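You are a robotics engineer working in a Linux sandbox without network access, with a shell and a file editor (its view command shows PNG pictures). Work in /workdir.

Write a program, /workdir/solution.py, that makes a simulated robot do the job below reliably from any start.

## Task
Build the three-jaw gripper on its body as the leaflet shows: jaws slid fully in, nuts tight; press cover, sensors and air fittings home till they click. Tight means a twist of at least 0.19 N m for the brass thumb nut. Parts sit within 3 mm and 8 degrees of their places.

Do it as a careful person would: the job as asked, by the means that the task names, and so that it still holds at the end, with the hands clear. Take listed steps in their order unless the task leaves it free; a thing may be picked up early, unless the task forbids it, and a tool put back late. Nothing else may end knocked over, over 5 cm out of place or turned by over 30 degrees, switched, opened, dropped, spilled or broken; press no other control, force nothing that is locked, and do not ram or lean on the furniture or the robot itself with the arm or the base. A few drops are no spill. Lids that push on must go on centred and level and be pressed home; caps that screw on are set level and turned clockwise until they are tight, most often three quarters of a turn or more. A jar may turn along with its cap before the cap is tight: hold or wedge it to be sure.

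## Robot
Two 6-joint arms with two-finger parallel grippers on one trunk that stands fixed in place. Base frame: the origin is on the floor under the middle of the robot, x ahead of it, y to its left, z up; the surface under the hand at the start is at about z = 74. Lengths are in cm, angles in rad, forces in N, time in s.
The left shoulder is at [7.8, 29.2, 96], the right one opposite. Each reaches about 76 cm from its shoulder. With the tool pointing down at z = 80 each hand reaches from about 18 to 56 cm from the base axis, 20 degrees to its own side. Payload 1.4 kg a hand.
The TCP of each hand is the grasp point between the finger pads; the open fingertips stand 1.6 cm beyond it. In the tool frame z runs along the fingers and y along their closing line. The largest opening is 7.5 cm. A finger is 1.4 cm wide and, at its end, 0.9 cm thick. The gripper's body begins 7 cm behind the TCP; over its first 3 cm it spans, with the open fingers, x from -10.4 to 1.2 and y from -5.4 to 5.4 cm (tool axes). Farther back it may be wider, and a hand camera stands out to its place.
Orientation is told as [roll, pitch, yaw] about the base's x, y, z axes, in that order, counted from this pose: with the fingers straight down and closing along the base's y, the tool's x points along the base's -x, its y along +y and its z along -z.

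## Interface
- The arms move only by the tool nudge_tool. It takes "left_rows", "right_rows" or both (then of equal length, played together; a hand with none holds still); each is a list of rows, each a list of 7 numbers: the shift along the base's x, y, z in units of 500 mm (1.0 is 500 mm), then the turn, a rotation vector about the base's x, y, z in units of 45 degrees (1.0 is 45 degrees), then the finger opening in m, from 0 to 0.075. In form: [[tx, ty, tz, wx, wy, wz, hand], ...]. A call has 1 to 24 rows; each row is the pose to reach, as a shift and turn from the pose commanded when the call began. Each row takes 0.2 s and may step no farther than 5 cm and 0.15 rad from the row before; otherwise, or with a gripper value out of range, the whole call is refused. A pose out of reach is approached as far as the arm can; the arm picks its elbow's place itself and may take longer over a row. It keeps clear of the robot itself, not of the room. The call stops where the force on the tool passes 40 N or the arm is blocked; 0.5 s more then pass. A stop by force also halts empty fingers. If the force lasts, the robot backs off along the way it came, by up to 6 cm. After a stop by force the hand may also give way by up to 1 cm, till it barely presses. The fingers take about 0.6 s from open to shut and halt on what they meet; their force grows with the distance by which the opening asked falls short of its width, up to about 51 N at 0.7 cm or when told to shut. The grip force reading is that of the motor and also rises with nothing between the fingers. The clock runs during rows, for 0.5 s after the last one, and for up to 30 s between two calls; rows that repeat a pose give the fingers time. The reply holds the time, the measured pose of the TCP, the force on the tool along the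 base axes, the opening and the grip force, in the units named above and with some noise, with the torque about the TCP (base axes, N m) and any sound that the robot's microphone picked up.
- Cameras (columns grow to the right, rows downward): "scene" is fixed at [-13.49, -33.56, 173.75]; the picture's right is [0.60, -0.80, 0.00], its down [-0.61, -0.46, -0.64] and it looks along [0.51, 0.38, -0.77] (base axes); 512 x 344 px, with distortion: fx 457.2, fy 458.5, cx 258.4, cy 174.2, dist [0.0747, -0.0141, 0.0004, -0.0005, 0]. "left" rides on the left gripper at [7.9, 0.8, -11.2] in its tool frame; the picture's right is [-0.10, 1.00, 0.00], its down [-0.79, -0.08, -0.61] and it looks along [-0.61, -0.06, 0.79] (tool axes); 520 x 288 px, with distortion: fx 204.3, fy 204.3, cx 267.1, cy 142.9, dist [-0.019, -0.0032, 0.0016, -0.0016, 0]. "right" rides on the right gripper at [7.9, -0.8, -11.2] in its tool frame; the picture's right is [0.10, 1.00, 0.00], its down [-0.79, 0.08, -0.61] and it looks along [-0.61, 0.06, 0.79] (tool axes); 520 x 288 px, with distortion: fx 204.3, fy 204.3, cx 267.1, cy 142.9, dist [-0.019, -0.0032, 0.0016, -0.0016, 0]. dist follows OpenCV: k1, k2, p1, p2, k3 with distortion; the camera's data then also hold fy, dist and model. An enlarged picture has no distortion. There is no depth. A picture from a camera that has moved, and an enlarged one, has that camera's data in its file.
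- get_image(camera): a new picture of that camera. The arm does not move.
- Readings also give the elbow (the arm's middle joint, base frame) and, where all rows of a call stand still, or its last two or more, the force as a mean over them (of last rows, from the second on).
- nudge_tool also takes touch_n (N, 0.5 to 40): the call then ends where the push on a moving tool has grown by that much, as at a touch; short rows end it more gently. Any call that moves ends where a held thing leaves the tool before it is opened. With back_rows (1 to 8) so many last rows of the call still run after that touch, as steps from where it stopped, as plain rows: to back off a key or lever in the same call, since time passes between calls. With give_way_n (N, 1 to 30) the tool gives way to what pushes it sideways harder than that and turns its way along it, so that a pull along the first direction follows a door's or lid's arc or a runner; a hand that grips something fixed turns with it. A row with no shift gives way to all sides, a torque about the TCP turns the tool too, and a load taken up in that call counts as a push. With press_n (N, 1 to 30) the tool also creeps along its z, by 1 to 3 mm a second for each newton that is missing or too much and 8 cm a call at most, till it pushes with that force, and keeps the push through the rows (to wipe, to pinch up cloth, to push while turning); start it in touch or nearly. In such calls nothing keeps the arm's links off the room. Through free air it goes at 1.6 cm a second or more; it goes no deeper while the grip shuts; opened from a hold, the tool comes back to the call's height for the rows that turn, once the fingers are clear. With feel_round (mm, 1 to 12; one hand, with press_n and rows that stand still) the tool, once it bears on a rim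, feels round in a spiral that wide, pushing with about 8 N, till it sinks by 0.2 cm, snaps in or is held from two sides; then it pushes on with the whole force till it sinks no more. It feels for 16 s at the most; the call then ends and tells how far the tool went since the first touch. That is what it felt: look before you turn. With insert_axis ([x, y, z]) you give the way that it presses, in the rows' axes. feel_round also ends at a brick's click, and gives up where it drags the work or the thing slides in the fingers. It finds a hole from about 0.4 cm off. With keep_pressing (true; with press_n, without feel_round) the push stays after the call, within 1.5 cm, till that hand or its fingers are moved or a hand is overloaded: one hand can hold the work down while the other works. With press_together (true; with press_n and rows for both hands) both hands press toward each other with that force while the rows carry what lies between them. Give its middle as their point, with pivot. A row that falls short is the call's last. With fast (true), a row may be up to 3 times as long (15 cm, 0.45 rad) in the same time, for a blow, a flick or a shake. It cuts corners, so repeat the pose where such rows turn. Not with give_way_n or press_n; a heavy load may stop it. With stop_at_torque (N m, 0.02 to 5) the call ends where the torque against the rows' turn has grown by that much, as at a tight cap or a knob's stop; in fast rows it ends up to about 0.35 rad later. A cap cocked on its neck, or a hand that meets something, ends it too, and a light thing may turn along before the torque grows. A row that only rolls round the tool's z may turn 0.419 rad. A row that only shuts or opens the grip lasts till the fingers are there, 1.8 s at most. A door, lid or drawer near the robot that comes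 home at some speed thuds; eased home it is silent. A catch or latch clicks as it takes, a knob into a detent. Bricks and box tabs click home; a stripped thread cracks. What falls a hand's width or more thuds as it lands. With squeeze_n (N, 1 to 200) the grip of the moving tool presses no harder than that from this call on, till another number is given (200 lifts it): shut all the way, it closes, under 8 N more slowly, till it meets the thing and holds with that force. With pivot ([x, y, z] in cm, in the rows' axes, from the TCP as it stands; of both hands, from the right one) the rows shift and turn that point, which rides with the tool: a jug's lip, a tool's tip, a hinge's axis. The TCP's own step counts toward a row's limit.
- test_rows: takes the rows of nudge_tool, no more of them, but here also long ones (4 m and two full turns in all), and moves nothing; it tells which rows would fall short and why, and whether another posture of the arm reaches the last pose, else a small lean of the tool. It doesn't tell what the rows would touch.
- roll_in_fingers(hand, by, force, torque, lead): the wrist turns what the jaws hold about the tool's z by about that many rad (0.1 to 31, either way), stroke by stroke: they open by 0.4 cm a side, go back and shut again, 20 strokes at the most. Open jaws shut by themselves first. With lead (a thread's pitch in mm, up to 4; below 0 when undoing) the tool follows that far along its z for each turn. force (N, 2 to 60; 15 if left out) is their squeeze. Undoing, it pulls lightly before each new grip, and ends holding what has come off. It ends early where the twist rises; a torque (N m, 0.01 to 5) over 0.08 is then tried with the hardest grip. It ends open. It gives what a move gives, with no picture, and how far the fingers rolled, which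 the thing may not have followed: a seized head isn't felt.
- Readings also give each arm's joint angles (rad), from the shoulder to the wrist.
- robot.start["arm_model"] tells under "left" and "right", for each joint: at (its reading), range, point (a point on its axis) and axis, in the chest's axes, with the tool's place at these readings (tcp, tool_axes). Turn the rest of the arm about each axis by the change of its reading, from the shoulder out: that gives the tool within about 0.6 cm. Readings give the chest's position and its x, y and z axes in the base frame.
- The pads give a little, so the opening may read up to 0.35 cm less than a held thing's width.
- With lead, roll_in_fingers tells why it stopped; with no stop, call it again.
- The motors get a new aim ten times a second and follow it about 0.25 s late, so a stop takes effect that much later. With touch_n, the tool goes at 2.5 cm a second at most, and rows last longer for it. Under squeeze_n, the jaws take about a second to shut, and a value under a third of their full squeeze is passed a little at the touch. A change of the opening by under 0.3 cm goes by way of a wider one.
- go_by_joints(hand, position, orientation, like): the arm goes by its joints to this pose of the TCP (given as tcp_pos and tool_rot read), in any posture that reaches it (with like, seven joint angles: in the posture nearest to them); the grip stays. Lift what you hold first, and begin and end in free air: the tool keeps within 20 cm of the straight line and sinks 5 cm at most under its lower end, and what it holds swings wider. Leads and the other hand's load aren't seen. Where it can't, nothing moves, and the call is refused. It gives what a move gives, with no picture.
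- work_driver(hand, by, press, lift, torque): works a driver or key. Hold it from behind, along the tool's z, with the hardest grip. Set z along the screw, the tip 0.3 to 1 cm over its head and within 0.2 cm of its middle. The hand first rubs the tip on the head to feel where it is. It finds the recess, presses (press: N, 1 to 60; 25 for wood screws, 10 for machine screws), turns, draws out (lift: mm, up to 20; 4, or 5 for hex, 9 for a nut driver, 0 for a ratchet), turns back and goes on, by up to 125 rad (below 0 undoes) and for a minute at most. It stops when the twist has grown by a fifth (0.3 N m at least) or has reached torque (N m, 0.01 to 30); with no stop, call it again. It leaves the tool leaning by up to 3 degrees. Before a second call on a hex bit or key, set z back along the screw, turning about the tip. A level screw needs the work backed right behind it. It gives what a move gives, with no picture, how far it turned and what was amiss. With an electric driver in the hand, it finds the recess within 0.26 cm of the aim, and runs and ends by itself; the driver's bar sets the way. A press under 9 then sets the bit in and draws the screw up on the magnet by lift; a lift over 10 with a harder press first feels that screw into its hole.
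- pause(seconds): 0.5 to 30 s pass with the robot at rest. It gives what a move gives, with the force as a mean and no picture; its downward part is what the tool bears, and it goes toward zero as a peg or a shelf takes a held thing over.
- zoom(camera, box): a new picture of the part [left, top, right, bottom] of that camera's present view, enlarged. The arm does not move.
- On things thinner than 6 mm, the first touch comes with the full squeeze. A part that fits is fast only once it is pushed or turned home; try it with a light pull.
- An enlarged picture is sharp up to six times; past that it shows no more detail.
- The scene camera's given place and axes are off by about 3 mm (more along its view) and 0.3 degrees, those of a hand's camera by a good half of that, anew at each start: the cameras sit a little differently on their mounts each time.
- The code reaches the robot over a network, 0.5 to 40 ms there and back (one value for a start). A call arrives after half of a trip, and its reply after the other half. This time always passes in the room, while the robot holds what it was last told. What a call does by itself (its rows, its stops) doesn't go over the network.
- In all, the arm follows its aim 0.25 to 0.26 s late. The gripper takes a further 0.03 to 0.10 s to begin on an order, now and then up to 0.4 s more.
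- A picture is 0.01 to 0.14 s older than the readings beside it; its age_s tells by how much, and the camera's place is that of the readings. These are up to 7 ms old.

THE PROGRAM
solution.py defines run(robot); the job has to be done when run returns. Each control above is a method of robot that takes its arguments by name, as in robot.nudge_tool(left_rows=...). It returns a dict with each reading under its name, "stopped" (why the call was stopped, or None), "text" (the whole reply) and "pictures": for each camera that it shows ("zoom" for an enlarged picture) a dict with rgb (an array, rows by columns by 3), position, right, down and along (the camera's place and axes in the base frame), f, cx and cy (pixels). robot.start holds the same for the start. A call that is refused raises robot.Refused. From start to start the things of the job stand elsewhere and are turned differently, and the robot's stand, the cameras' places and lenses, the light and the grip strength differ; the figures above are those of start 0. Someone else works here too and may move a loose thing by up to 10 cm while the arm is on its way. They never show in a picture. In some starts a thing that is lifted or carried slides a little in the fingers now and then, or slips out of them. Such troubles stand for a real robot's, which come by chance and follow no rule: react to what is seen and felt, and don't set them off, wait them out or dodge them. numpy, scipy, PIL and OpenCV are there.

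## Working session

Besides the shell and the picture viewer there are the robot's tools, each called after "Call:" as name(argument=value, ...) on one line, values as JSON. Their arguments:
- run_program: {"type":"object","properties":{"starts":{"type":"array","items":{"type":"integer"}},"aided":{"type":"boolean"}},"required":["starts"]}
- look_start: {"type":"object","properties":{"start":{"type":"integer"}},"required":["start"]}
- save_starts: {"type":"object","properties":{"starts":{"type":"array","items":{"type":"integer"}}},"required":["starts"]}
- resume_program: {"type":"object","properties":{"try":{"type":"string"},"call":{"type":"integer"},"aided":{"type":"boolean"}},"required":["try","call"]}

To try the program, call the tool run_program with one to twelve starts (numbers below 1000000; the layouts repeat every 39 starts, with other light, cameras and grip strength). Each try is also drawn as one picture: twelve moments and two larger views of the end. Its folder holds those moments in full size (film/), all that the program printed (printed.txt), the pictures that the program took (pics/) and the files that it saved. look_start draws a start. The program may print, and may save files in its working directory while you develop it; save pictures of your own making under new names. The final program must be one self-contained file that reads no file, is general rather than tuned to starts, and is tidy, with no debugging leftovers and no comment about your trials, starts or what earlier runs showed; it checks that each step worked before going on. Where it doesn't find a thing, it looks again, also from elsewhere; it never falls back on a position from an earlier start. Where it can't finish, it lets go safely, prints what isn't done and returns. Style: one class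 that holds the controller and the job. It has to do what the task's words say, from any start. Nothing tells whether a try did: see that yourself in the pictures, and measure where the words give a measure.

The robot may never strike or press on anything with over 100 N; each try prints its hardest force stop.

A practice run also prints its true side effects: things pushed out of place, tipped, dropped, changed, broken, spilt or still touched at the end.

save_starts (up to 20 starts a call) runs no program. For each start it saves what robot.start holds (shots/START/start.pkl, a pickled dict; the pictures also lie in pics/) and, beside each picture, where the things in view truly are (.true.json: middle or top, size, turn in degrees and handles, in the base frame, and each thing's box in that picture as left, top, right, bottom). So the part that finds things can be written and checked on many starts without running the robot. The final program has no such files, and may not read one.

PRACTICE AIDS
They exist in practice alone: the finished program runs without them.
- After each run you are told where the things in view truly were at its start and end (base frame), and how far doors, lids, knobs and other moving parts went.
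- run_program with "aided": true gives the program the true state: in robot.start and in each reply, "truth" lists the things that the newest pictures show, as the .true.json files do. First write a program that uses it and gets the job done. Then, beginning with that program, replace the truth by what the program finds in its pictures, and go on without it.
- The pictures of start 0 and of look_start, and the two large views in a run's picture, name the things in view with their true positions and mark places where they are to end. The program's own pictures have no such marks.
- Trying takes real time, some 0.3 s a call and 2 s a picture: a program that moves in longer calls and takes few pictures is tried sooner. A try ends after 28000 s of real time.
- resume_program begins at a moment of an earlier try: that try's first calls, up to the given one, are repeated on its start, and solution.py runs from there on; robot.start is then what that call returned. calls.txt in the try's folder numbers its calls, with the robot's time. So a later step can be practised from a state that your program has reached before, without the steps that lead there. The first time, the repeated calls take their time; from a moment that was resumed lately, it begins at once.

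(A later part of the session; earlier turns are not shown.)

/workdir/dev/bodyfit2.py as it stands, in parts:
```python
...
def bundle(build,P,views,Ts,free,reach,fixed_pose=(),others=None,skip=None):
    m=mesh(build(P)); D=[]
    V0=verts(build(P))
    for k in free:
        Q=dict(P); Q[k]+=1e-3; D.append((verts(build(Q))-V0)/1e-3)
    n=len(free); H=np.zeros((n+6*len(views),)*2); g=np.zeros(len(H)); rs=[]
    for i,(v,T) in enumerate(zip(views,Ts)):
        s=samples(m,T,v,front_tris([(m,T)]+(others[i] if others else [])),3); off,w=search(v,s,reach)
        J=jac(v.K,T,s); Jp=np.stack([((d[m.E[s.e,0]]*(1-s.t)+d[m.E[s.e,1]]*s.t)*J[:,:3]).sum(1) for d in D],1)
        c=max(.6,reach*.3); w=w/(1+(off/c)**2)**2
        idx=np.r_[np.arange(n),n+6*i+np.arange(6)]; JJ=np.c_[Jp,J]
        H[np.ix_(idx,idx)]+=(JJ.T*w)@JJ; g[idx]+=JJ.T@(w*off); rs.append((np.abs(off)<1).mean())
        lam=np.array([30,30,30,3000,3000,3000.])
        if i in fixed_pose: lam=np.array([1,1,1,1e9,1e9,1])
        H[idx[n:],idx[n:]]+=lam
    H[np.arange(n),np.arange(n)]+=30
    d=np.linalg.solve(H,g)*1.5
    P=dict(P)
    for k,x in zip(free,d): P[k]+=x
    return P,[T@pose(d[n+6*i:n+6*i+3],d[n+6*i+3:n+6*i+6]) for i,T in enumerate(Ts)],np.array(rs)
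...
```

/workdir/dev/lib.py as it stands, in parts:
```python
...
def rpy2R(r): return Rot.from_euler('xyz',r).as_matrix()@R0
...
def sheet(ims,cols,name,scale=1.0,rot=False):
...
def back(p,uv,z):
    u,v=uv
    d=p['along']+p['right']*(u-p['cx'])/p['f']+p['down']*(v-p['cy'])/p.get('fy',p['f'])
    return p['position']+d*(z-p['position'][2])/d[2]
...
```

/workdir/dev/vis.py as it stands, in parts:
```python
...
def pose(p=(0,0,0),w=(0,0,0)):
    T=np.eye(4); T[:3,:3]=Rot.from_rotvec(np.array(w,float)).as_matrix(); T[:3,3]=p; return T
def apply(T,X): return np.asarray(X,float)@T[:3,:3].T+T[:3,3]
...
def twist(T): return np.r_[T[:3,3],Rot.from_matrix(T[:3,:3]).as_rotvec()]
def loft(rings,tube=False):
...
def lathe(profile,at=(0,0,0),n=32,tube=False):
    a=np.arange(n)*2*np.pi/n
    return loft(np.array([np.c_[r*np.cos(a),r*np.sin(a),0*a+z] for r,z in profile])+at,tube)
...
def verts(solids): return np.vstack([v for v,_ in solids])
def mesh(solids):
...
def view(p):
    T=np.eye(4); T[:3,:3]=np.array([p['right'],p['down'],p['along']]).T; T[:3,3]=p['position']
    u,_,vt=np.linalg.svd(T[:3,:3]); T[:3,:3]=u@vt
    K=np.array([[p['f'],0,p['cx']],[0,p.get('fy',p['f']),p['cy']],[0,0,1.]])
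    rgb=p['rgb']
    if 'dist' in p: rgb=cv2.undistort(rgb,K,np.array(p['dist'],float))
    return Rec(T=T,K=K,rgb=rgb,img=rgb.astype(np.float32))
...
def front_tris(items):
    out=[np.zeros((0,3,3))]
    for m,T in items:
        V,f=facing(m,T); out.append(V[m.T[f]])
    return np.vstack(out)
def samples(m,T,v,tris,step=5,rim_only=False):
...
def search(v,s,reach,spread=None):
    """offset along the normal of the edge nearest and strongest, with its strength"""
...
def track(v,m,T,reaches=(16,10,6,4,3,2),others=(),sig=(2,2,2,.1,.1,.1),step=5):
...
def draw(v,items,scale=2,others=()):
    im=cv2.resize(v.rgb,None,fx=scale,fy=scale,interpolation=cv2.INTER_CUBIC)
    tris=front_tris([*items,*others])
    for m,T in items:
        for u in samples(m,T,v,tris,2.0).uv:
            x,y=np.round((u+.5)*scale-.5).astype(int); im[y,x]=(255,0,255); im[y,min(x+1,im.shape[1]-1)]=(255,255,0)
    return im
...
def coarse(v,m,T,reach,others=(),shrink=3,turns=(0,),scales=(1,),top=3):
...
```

View /workdir/tmp/m.png

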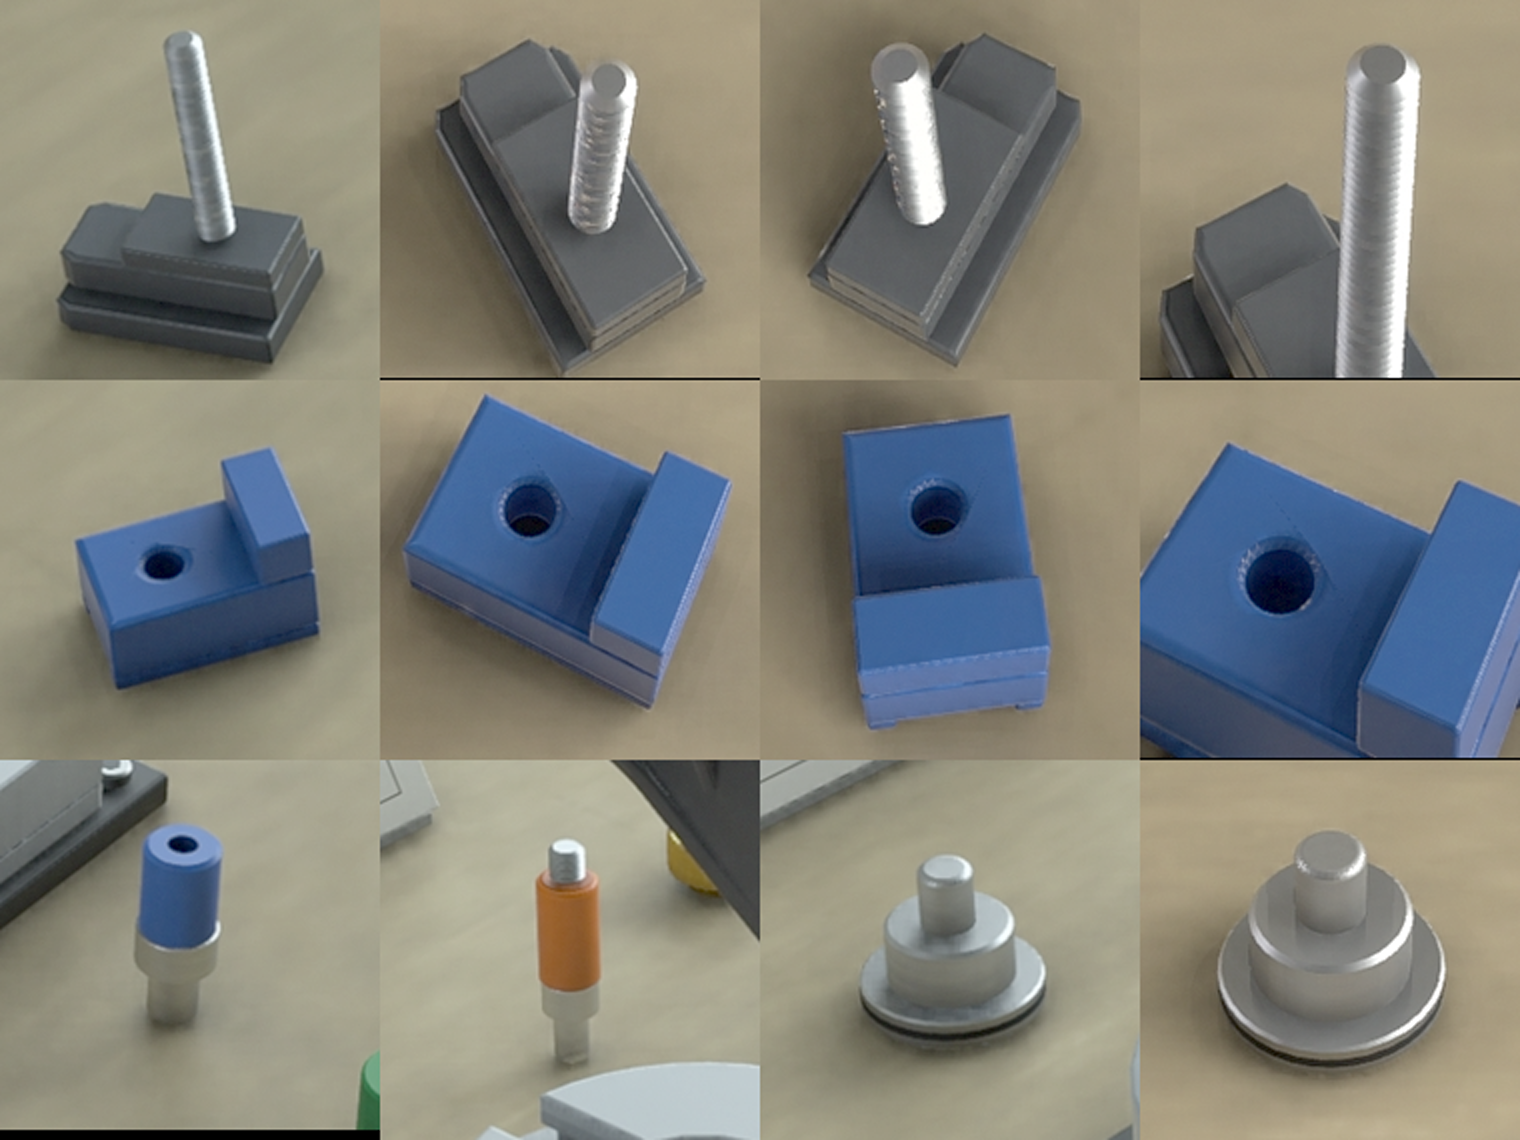

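```bash
cd /workdir; cat > dev/partfit.py <<'E'
from bodyfit2 import *
def prism(outline,z0,z1): return loft([[(x,y,z) for x,y in outline] for z in(z0,z1)])
def nosed(x0,x1,y,cx,cy): return [(x0,-y+cy),(x0+cx,-y),(x1,-y),(x1,y),(x0+cx,y),(x0,y-cy)]
M={}
def part(**P):
    def f(fn): M[fn.__name__]=[lambda P:fn(Rec(**P)),P]; return fn
    return f
@part(R=1.95,H=1.2,r=.8,c=.1,ci=.08)
def ring(P): return [lathe([(P.r,0),(P.R-P.c,0),(P.R,P.c),(P.R,P.H-P.c),(P.R-P.c,P.H),(P.r+P.ci,P.H),(P.r,P.H-P.ci)],tube=True)]
@part(R=2.0,h=.65,c=.15,R2=1.3,h2=2.1,R3=.55,H=3.4,k=.1)
def piston(P): return [lathe([(P.R-P.c,0),(P.R,P.c),(P.R,P.h),(P.R2,P.h),(P.R2,P.h2-P.k),(P.R2-P.k,P.h2),(P.R3,P.h2),(P.R3,P.H-P.k),(P.R3-P.k,P.H)])]
@part(x0=-2.4,x1=1.4,y=1.1,h=.55,cx=.25,cy=.25,n=.7,h2=1.35,nx=.2,ny=.2,p0=-1.3,p1=1.3,h3=1.7,r=.3,H=5.9,c=.12)
def jaw(P): return [prism(nosed(P.x0,P.x1,P.y,P.cx,P.cy),0,P.h),prism(nosed(P.x0,P.x1,P.n,P.nx,P.ny),P.h,P.h2),box(P.p0,P.p1,-P.n,P.n,P.h2,P.h3),lathe([(P.r,P.h3),(P.r,P.H-P.c),(P.r-P.c,P.H)],n=20)]
@part(x0=-1.2,x1=2.2,y=1.1,h0=.25,g=.75,h=1.5,s=1.3,H=2.3,r=.33,rc=.43)
def block(P): return [box(P.x0,P.x1,-P.y,P.y,P.h0,P.h),box(P.s,P.x1,-P.y,P.y,P.h,P.H),box(P.x0,P.x1,-P.y,-P.g,0,P.h0),box(P.x0,P.x1,P.g,P.y,0,P.h0),lathe([(P.rc,P.h),(P.rc,P.h+.005),(P.r,P.h+.005),(P.r,P.h)],n=20,tube=True)]
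@part(R=1.0,H=2.2,r=.33,c=.08,ci=.08)
def sleeve(P): return [lathe([(P.r,0),(P.R-P.c,0),(P.R,P.c),(P.R,P.H-P.c),(P.R-P.c,P.H),(P.r+P.ci,P.H),(P.r,P.H-P.ci)],tube=True)]
@part(R=2.3,h=1.2,R2=1.9,H=1.4,c=.08)
def cover(P): return [lathe([(P.R,0),(P.R,P.h-P.c),(P.R-P.c,P.h),(P.R2,P.h),(P.R2,P.H-P.c),(P.R2-P.c,P.H)],n=48)]
@part(R=1.23,H=1.4,h=.4,R0=.6,r=.3)
def nut(P): return [lathe([(P.r,0),(P.R0,0),(P.R0,P.h),(P.R,P.h),(P.R,P.H),(P.r,P.H)],tube=True)]
@part(r=.4,h1=1.2,r2=.62,h2=1.9,R=.7,h3=4.6,r4=.4,H=5.4,c=.08)
def sensor(P): return [lathe([(P.r-P.c,0),(P.r,P.c),(P.r,P.h1),(P.r2,P.h1),(P.r2,P.h2),(P.R,P.h2),(P.R,P.h3-P.c),(P.R-P.c,P.h3),(P.r4,P.h3),(P.r4,P.H-P.c),(P.r4-P.c,P.H)],n=24)]
@part(r=.45,h1=1.2,r2=.75,h2=1.9,R=.68,H=3.8,c=.1,ri=.25)
def fitting(P): return [lathe([(P.r-.08,0),(P.r,.08),(P.r,P.h1),(P.r2,P.h1),(P.r2,P.h2),(P.R,P.h2),(P.R,P.H-P.c),(P.R-P.c,P.H),(P.ri,P.H),(P.ri,P.H-.5)],n=24)]
if __name__=='__main__':
    L=pickle.load(open('runs/008_start2/log.pkl','rb'))['pics']
    r=lambda i,x,y:(i,519-x,287-y)
    # picture, pixel of the part's middle
    S=dict(ring=[(0,250,182),(9,280,130),(11,288,130)],piston=[(1,257,190),r(47,258,150),r(49,256,165)],jaw=[(2,268,180),r(15,262,190),r(17,228,182)],
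      block=[(3,255,180),r(21,248,168),r(23,244,170),r(25,238,205)],sleeve=[(4,260,180),(6,388,117),r(39,252,145),r(41,250,145),r(43,238,220)],cover=[(5,253,181),r(27,245,157),r(29,240,153)],
      nut=[(6,259,178),(4,132,240),r(33,253,143),r(35,250,143),r(55,445,117)],sensor=[(7,254,175),(1,423,92),r(55,258,128)],fitting=[(4,143,82)])
    ims=[];out={}
    for k,lst in S.items():
        build,P=M[k]; m=mesh(build(P)); H=m.V[:,2].max(); views=[];Ts=[]
        for i,u,vv in lst:
            v=view(L[i]); X=back(L[i],(u,vv),74+H/2); X[2]=74; c=[]
            for yaw in (np.arange(0,6.28,.2) if k in('jaw','block') else [0]):
                c+=coarse(v,m,inv(v.T)@pose(X,(0,0,yaw))@pose((.4*(k=='jaw')-.5*(k=='block'),0,0)),24,shrink=2,scales=(1,) if L[i]['cam']=='scene' else(.94,1,1.06),top=1)
            c.sort(key=lambda o:-o[0])
            sg=(.3,.3,.3,.002,.002,.2) if L[i]['cam']=='scene' else (1,1,1,.05,.05,.2)
            T=max([track(v,m,T,(8,6,4,3,2),sig=sg,step=3) for _,T in c[:3]],key=lambda x:x[1])[0]; views.append(v); Ts.append(T)
        free=[a for a in P if not(a in('R','H') and k!='fitting')and not(k in('jaw','block') and a=='y')]
        for reach in(6,6,5,5,4,4,3,3,3,2,2,2,2):
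            P,Ts,rs=bundle(build,P,views,Ts,free,reach,fixed_pose=[j for j,l in enumerate(lst) if L[l[0]]['cam']=='scene'])
        print(k,{a:round(float(x),2) for a,x in P.items()},rs.round(2),[round((v.T@T)[2,3],2) for v,T in zip(views,Ts)]); m=mesh(build(P)); out[k]=P
        for (i,u,vv),v,T in list(zip(lst,views,Ts))[:3]:
            v.rgb=(255*(v.rgb/255.)**.6).astype(np.uint8); im=draw(v,[(m,T)],2); ims.append(im[max(0,2*vv-190):2*vv+190,max(0,2*u-190):2*u+190])
    sheet(ims,7,'tmp/m.png',.7)
E
python3 dev/partfit.py
```

```text
ring {'R': 1.95, 'H': 1.2, 'r': 0.89, 'c': 0.12, 'ci': 0.03} [0.84 0.89 0.9 ] [np.float64(74.06), np.float64(74.39), np.float64(74.28)]
piston {'R': 2.0, 'h': 0.71, 'c': 0.34, 'R2': 1.33, 'h2': 2.1, 'R3': 0.6, 'H': 3.4, 'k': 0.0} [0.88 0.91 0.92] [np.float64(73.62), np.float64(73.82), np.float64(73.96)]
jaw {'x0': -2.62, 'x1': 1.38, 'y': 1.1, 'h': 0.53, 'cx': 0.22, 'cy': 0.1, 'n': 0.72, 'h2': 1.24, 'nx': 0.23, 'ny': 0.15, 'p0': -1.39, 'p1': 1.34, 'h3': 1.75, 'r': 0.31, 'H': 5.9, 'c': 0.08} [0.82 0.92 0.81] [np.float64(69.87), np.float64(73.35), np.float64(72.98)]
block {'x0': -1.21, 'x1': 2.2, 'y': 1.1, 'h0': -0.0, 'g': 0.67, 'h': 1.35, 's': 1.35, 'H': 2.3, 'r': 0.33, 'rc': 0.33} [0.89 0.95 0.87 0.89] [np.float64(73.84), np.float64(73.84), np.float64(73.64), np.float64(73.87)]
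sleeve {'R': 1.0, 'H': 2.2, 'r': 0.34, 'c': 0.07, 'ci': 0.08} [0.97 0.98 0.97 0.98 0.97] [np.float64(73.75), np.float64(73.72), np.float64(74.28), np.float64(74.25), np.float64(74.16)]
cover {'R': 2.3, 'h': 1.13, 'R2': 1.9, 'H': 1.4, 'c': 0.08} [0.97 0.87 0.89] [np.float64(73.78), np.float64(74.23), np.float64(74.18)]
nut {'R': 1.23, 'H': 1.4, 'h': 0.36, 'R0': 0.6, 'r': 0.33} [0.87 0.89 0.83 0.84 0.85] [np.float64(70.57), np.float64(70.56), np.float64(73.69), np.float64(73.65), np.float64(73.64)]
sensor {'r': 0.4, 'h1': 1.26, 'r2': 0.65, 'h2': 2.09, 'R': 0.7, 'h3': 4.63, 'r4': 0.41, 'H': 5.4, 'c': 0.07} [0.91 0.91 0.93] [np.float64(72.95), np.float64(72.99), np.float64(73.83)]
fitting {'r': 0.5, 'h1': 1.25, 'r2': 0.8, 'h2': 2.06, 'R': 0.75, 'H': 3.95, 'c': 0.1, 'ri': 0.28} [0.95] [np.float64(74.1)]
```

View /workdir/tmp/m.png

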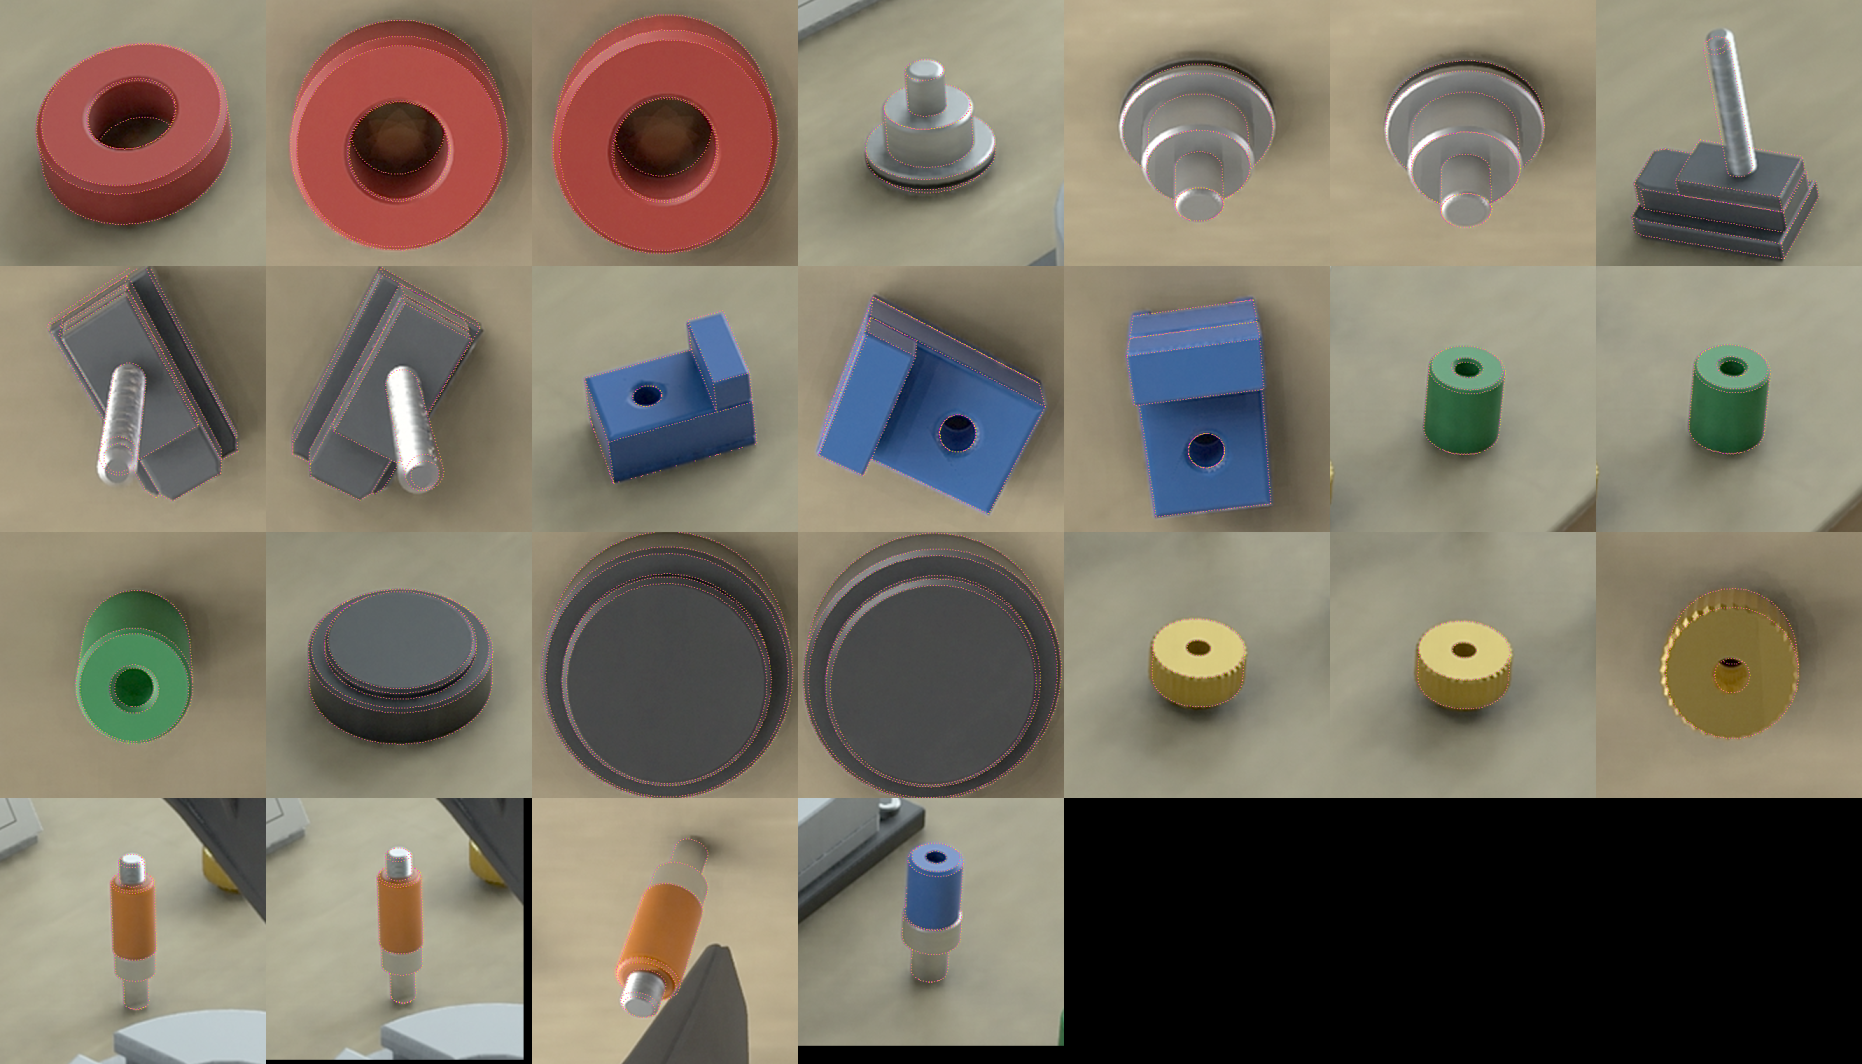

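```bash
cd /workdir; sed -i 's/lam=np.array(\[1,1,1,1e9,1e9,1\])/lam=np.array([1,1,1e9,1e9,1e9,1])/' dev/bodyfit2.py
python3 - <<'E'
s=open('/workdir/dev/partfit.py').read()
s=s.replace("X=back(L[i],(u,vv),74+H/2); X[2]=74","X=back(L[i],(u,vv),73.85+H/2); X[2]=73.85")
s=s.replace("sg=(.3,.3,.3,.002,.002,.2)","sg=(.3,.3,.001,.0001,.0001,.2)")
s=s.replace("c.sort(key=lambda o:-o[0])","c.sort(key=lambda o:-o[0])\n            if L[i]['cam']=='scene':\n                for _,T in c: W=v.T@T; T[:3,3]*=(73.85-v.T[2,3])/(W[2,3]-v.T[2,3])")
s=s.replace("free=[a for a in P if not(a in('R','H') and k!='fitting')and not(k in('jaw','block') and a=='y')]","free=[a for a in P if a not in('h0','rc','R0') and not(k=='nut' and a=='H')]")
s=s.replace("x0=-2.4,x1=1.4,y=1.1,h=.55,cx=.25,cy=.25,n=.7,h2=1.35,nx=.2,ny=.2,p0=-1.3,p1=1.3,h3=1.7,r=.3,H=5.9,c=.12","x0=-2.46,x1=1.3,y=1.05,h=.5,cx=.22,cy=.15,n=.68,h2=1.2,nx=.2,ny=.15,p0=-1.3,p1=1.25,h3=1.65,r=.3,H=5.85,c=.1").replace("R=1.23,H=1.4","R=1.17,H=1.4").replace("h0=.25,g=.75,h=1.5","h0=.18,g=.72,h=1.35").replace("r=.8,c=.1,ci=.08","r=.85,c=.1,ci=.08")
s=s.replace("[round((v.T@T)[2,3],2)","[round(float((v.T@T)[2,3]),2)")
open('/workdir/dev/partfit.py','w').write(s)
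E
python3 dev/partfit.py
cat > dev/fingerfit.py <<'E'
from bodyfit2 import *
import bodyfit2
P=dict(a0=-.45,b0=.5,t0=.15,z0=1.55,z1=.7,a1=-1.45,b1=.58,t1=.35,z2=-1.0,a2=-2.7,b2=.75,t2=.65,z3=-4.,a3=-4.4,b3=1.1,t3=1.7,a4=-5.,b4=1.45,t4=2.7)
def fingers(P,w):
    P=Rec(**P); S=[(P.z0,P.a0,P.b0,P.t0),(P.z1,P.a1,P.b1,P.t1),(P.z2,P.a2,P.b2,P.t2),(P.z3,P.a3,P.b3,P.t3),(-6.8,P.a4,P.b4,P.t4)]
    return [loft([[(a,s*w/2,z),(b,s*w/2,z),(b,s*(w/2+t),z),(a,s*(w/2+.1),z)] for z,a,b,t in S]) for s in(-1,1)]
def tool(st,h):
    T=np.eye(4); T[:3,:3]=rpy2R(st[h+'_tool_rot']); T[:3,3]=st[h+'_tcp_pos']; return T
G=[]
for n in range(39):
    st=pickle.load(open(f'shots/{n}/start.pkl','rb'))
    for h in('left','right'):
        v=view(st['pictures'][h]); G.append(Rec(vs=[(v,7.5)],T0=inv(v.T)@tool(st,h),h=h))
for n in(5,12):
    L=pickle.load(open(f'runs/013_start{n}/log.pkl','rb'))['pics']
    for h in('left','right'):
        ps=[p for p in L if p['cam']==h and p['tag']=='f']; G.append(Rec(vs=[(view(p),w) for p,w in zip(ps,(7.5,7.5,4,1.2,.01))],T0=inv(view(ps[0]).T)@tool(ps[0]['state'],h),h=h))
for g in G: g.T=g.T0.copy()
free=[k for k in P if k not in('a4','z3')]; n=len(free); Pr=np.diag(1/np.array([.13]*3+[.004]*3)**2)
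for reach in(6,6,5,4,4,3,3,2,2,2):
    Hs=np.eye(n)*300; gs=np.zeros(n); keep=[]; rs=[]
    for g in G:
        H=np.zeros((n+6,n+6)); b=np.zeros(n+6)
        for v,w in g.vs:
            m=mesh(fingers(P,w)); D=[(verts(fingers({**P,k:P[k]+1e-3},w))-m.V)/1e-3 for k in free]
            s=samples(m,g.T,v,front_tris([(m,g.T)]),3,True); off,wt=search(v,s,reach*(2 if v.K[0,0]>300 else 1)); wt=wt*(s.X[:,2]>-4.2)/(1+(off/max(.6,reach*.3))**2)**2*.3
            J=jac(v.K,g.T,s); JJ=np.c_[np.stack([((d[m.E[s.e,0]]*(1-s.t)+d[m.E[s.e,1]]*s.t)*J[:,:3]).sum(1) for d in D],1),J]
            H+=(JJ.T*wt)@JJ; b+=JJ.T@(wt*off); rs.append(np.median(np.abs(off[s.X[:,2]>-4.2])))
        A=np.zeros((6,6)); R=g.T[:3,:3]; A[:3,:3]=A[3:,3:]=R; A[:3,3:]=np.cross(np.eye(3),g.T[:3,3])@R
        e=twist(g.T@inv(g.T0)); H[n:,n:]+=A.T@Pr@A; b[n:]-=A.T@Pr@e
        Hi=np.linalg.inv(H[n:,n:]); Hs+=H[:n,:n]-H[:n,n:]@Hi@H[n:,:n]; gs+=b[:n]-H[:n,n:]@Hi@b[n:]; keep.append((H,b,Hi))
    d=np.linalg.solve(Hs,gs)
    for k,x in zip(free,d): P[k]+=x
    for g,(H,b,Hi) in zip(G,keep): x=Hi@(b[n:]-H[n:,:n]@d); g.T=g.T@pose(x[:3],x[3:])
print({k:round(float(x),2) for k,x in P.items()},np.median(rs),np.round(rs[-20:],2))
for h in('left','right'):
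    E=np.array([twist(g.T@inv(g.T0)) for g in G if g.h==h]); print(h,E.mean(0),E.std(0)); E=np.array([twist(inv(g.T)) for g in G if g.h==h]); print(' true mount',E.mean(0),E.std(0))
ims=[]
for g in G[-2:-1]:
    for v,w in g.vs[:2]+g.vs[3:]: v.rgb=(255*(v.rgb/255.)**.6).astype(np.uint8); ims.append(draw(v,[(mesh(fingers(P,w)),g.T)],1))
sheet(ims,2,'tmp/m.png',1.2)
E
python3 dev/fingerfit.py
```

```text
ring {'R': 1.96, 'H': 1.19, 'r': 0.89, 'c': 0.12, 'ci': 0.03} [0.86 0.89 0.9 ] [73.85, 74.33, 74.22]
piston {'R': 1.99, 'h': 0.37, 'c': -0.01, 'R2': 1.32, 'h2': 1.78, 'R3': 0.58, 'H': 3.08, 'k': 0.0} [0.89 0.78 0.92] [73.85, 75.08, 74.29]
jaw {'x0': -2.52, 'x1': 1.24, 'y': 1.04, 'h': 0.61, 'cx': 0.27, 'cy': 0.11, 'n': 0.67, 'h2': 1.26, 'nx': 0.21, 'ny': 0.12, 'p0': -1.33, 'p1': 1.23, 'h3': 1.75, 'r': 0.25, 'H': 5.85, 'c': 0.03} [0.87 0.84 0.85] [73.85, 74.18, 74.6]
block {'x0': -1.21, 'x1': 2.19, 'y': 1.09, 'h0': 0.18, 'g': 0.75, 'h': 1.36, 's': 1.34, 'H': 2.31, 'r': 0.33, 'rc': 0.43} [0.85 0.93 0.93 0.86] [73.85, 74.05, 74.0, 73.89]
sleeve {'R': 1.0, 'H': 2.21, 'r': 0.33, 'c': 0.07, 'ci': 0.08} [0.97 0.97 0.97 0.98 0.98] [73.85, 73.85, 74.34, 74.3, 74.2]
cover {'R': 2.3, 'h': 1.12, 'R2': 1.89, 'H': 1.39, 'c': 0.08} [0.96 0.88 0.89] [73.85, 74.25, 74.21]
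nut {'R': 1.17, 'H': 1.4, 'h': 0.41, 'R0': 0.6, 'r': 0.31} [0.89 0.88 0.84 0.83 0.92] [73.85, 73.85, 74.66, 74.56, 74.43]
sensor {'r': 0.39, 'h1': 1.27, 'r2': 0.64, 'h2': 2.09, 'R': 0.68, 'h3': 4.61, 'r4': 0.39, 'H': 5.39, 'c': 0.08} [0.94 0.96 0.92] [73.85, 73.85, 74.38]
fitting {'r': 0.5, 'h1': 1.33, 'r2': 0.8, 'h2': 2.15, 'R': 0.75, 'H': 4.04, 'c': 0.1, 'ri': 0.28} [0.95] [73.85]
{'a0': -0.46, 'b0': 0.6, 't0': 0.27, 'z0': 1.53, 'z1': 0.51, 'a1': -1.44, 'b1': 0.59, 't1': 0.47, 'z2': -1.2, 'a2': -2.58, 'b2': 0.62, 't2': 0.75, 'z3': -4.0, 'a3': -4.47, 'b3': 0.64, 't3': 1.9, 'a4': -5.0, 'b4': 1.35, 't4': 2.63} 0.17518709227442741 [0.1  0.16 0.09 0.17 2.99 1.01 2.85 1.05 1.2  1.09 0.08 0.16 0.06 0.17 2.98 0.13 0.31 0.12 0.22 1.49]
left [-0.014 -0.022 -0.03   0.    -0.    -0.   ] [0.11  0.105 0.125 0.001 0.002 0.001]
 true mount [  7.891   0.776 -11.237  -0.497  -0.547   1.602] [0.141 0.078 0.096 0.002 0.002 0.001]
right [-0.035  0.031  0.025 -0.    -0.001 -0.   ] [0.108 0.103 0.128 0.001 0.001 0.001]
 true mount [  7.921  -0.727 -11.258  -0.534  -0.483   1.416] [0.116 0.094 0.093 0.002 0.002 0.001]
```

View /workdir/tmp/m.png

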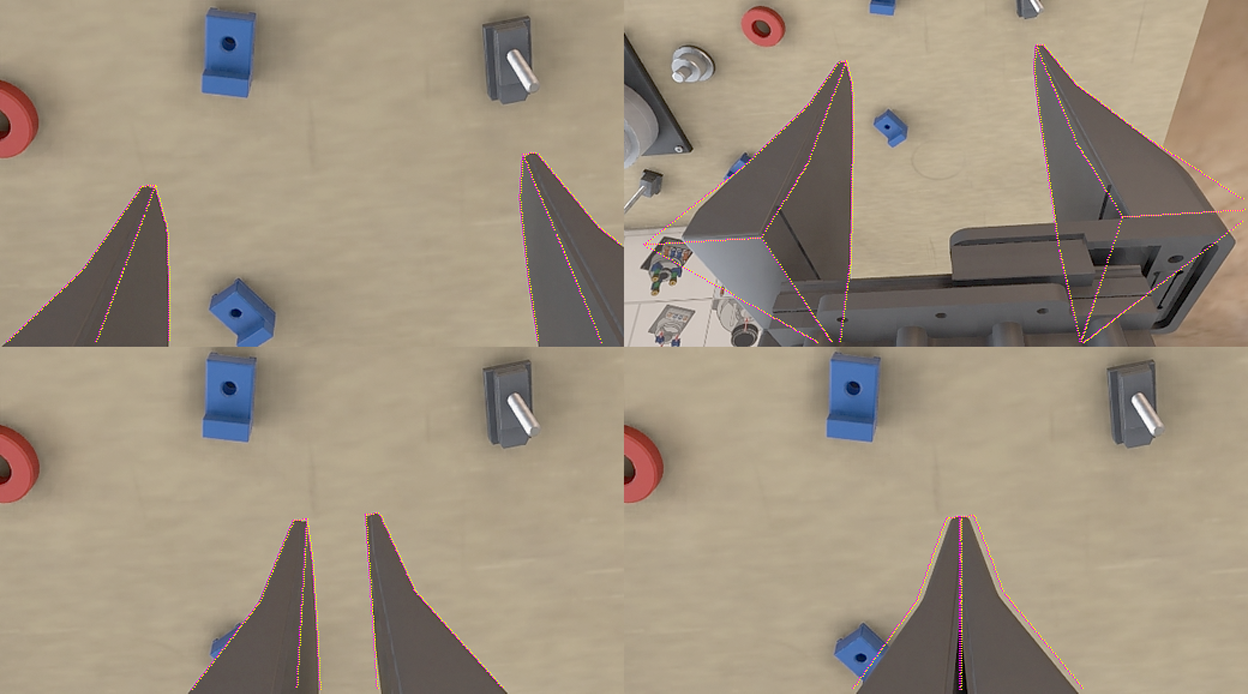

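```bash
cd /workdir; cat > dev/t1.py <<'E'
from bodyfit import *
import json,glob
try:
    import matplotlib; print('mpl')
except Exception as e: print(e)
cols={'red':(255,0,0),'steel':(120,120,120),'dark':(0,0,0),'blue':(0,0,255),'green':(0,200,0),'black':(200,0,200),'brass':(220,200,0),'orange':(255,128,0),'table':(0,220,220)}
im=np.full((700,1500,3),255,np.uint8); base=[]
for n in range(39):
    st=pickle.load(open(f'shots/{n}/start.pkl','rb')); m=st['arm_model']['left']
    base.append(np.r_[np.array(m['point'][0])+st['chest position'],np.array(st['arm_model']['right']['point'][0])+st['chest position'],st['chest axes'][0][1]])
    for h in('scene','left','right'):
        p=st['pictures'][h]; v=view(p); f=glob.glob(f'shots/{n}/pics/*{h}.true.json')[0]; tr=json.load(open(f)); tr=tr if isinstance(tr,list) else tr.get('things',tr)
        g=np.stack(np.meshgrid(np.arange(22,60,1.),np.arange(-40,40,1.),[74]),-1).reshape(-1,3); X=apply(inv(v.T),g); uv=np.round(pix(v.K,X)).astype(int); H,W=v.img.shape[:2]
        ok=(X[:,2]>0)&(uv[:,0]>=0)&(uv[:,0]<W)&(uv[:,1]>=0)&(uv[:,1]<(H if h=='scene' else 125)); uv=uv[ok]
        if len(uv)<50: continue
        lg=np.log(cv2.GaussianBlur(p['rgb'].astype(np.float32),(0,0),.7)+8); F=np.stack([lg[...,0]-lg[...,1],lg[...,2]-lg[...,1],lg[...,1]],-1)
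        S=F[uv[:,1],uv[:,0]]; ref=np.median(S,0)
        def dot(k,x):
            for a in x-ref:
                cv2.circle(im,(int(350+a[0]*210),int(400-a[1]*210)),1,cols[k],-1); cv2.circle(im,(int(1200+a[2]*210),int(400-a[1]*210)),1,cols[k],-1)
        dot('table',S[::40])
        if n<12 and h=='scene': print(ref.round(2),end='')
        for t in tr:
            b=[x for k,x in t.items() if 'box' in k]
            if not b: continue
            l,tp,r,bt=b[0]; x,y=int((l+r)/2),int((tp+bt)/2)
            if r-l<7 or l<1 or tp<1 or r>W-2 or bt>H-2: continue
            dx,dy=int((r-l)*.22),int((bt-tp)*.22); dot(t['name'].split()[0],np.array([F[y+j,x+i] for i,j in((dx,0),(-dx,0),(0,dy),(0,-dy))]))
for k in np.arange(-1.5,1.6,.5):
    for o in(350,1200): cv2.line(im,(int(o+k*210),0),(int(o+k*210),700),(200,200,200))
    cv2.line(im,(0,int(400-k*210)),(1500,int(400-k*210)),(200,200,200))
cv2.imwrite('tmp/m.png',im[...,::-1]); print(); print(np.mean(base,0),np.std(base,0))
E
python3 dev/t1.py
```

```text
No module named 'matplotlib'
[ 0.08 -0.26  4.52][ 0.05 -0.16  4.98][ 0.01 -0.18  4.78][ 0.11 -0.23  5.03][ 0.01 -0.16  4.92][ 0.08 -0.3   4.92][ 0.08 -0.23  4.91][ 0.05 -0.14  5.04][ 0.03 -0.12  4.87][ 0.08 -0.25  4.91][ 0.05 -0.21  4.99][ 0.06 -0.17  4.91]
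[  6.001  29.999  91.909   6.001 -30.001  91.909  -0.   ] [0.012 0.01  0.013 0.012 0.01  0.013 0.   ]
```

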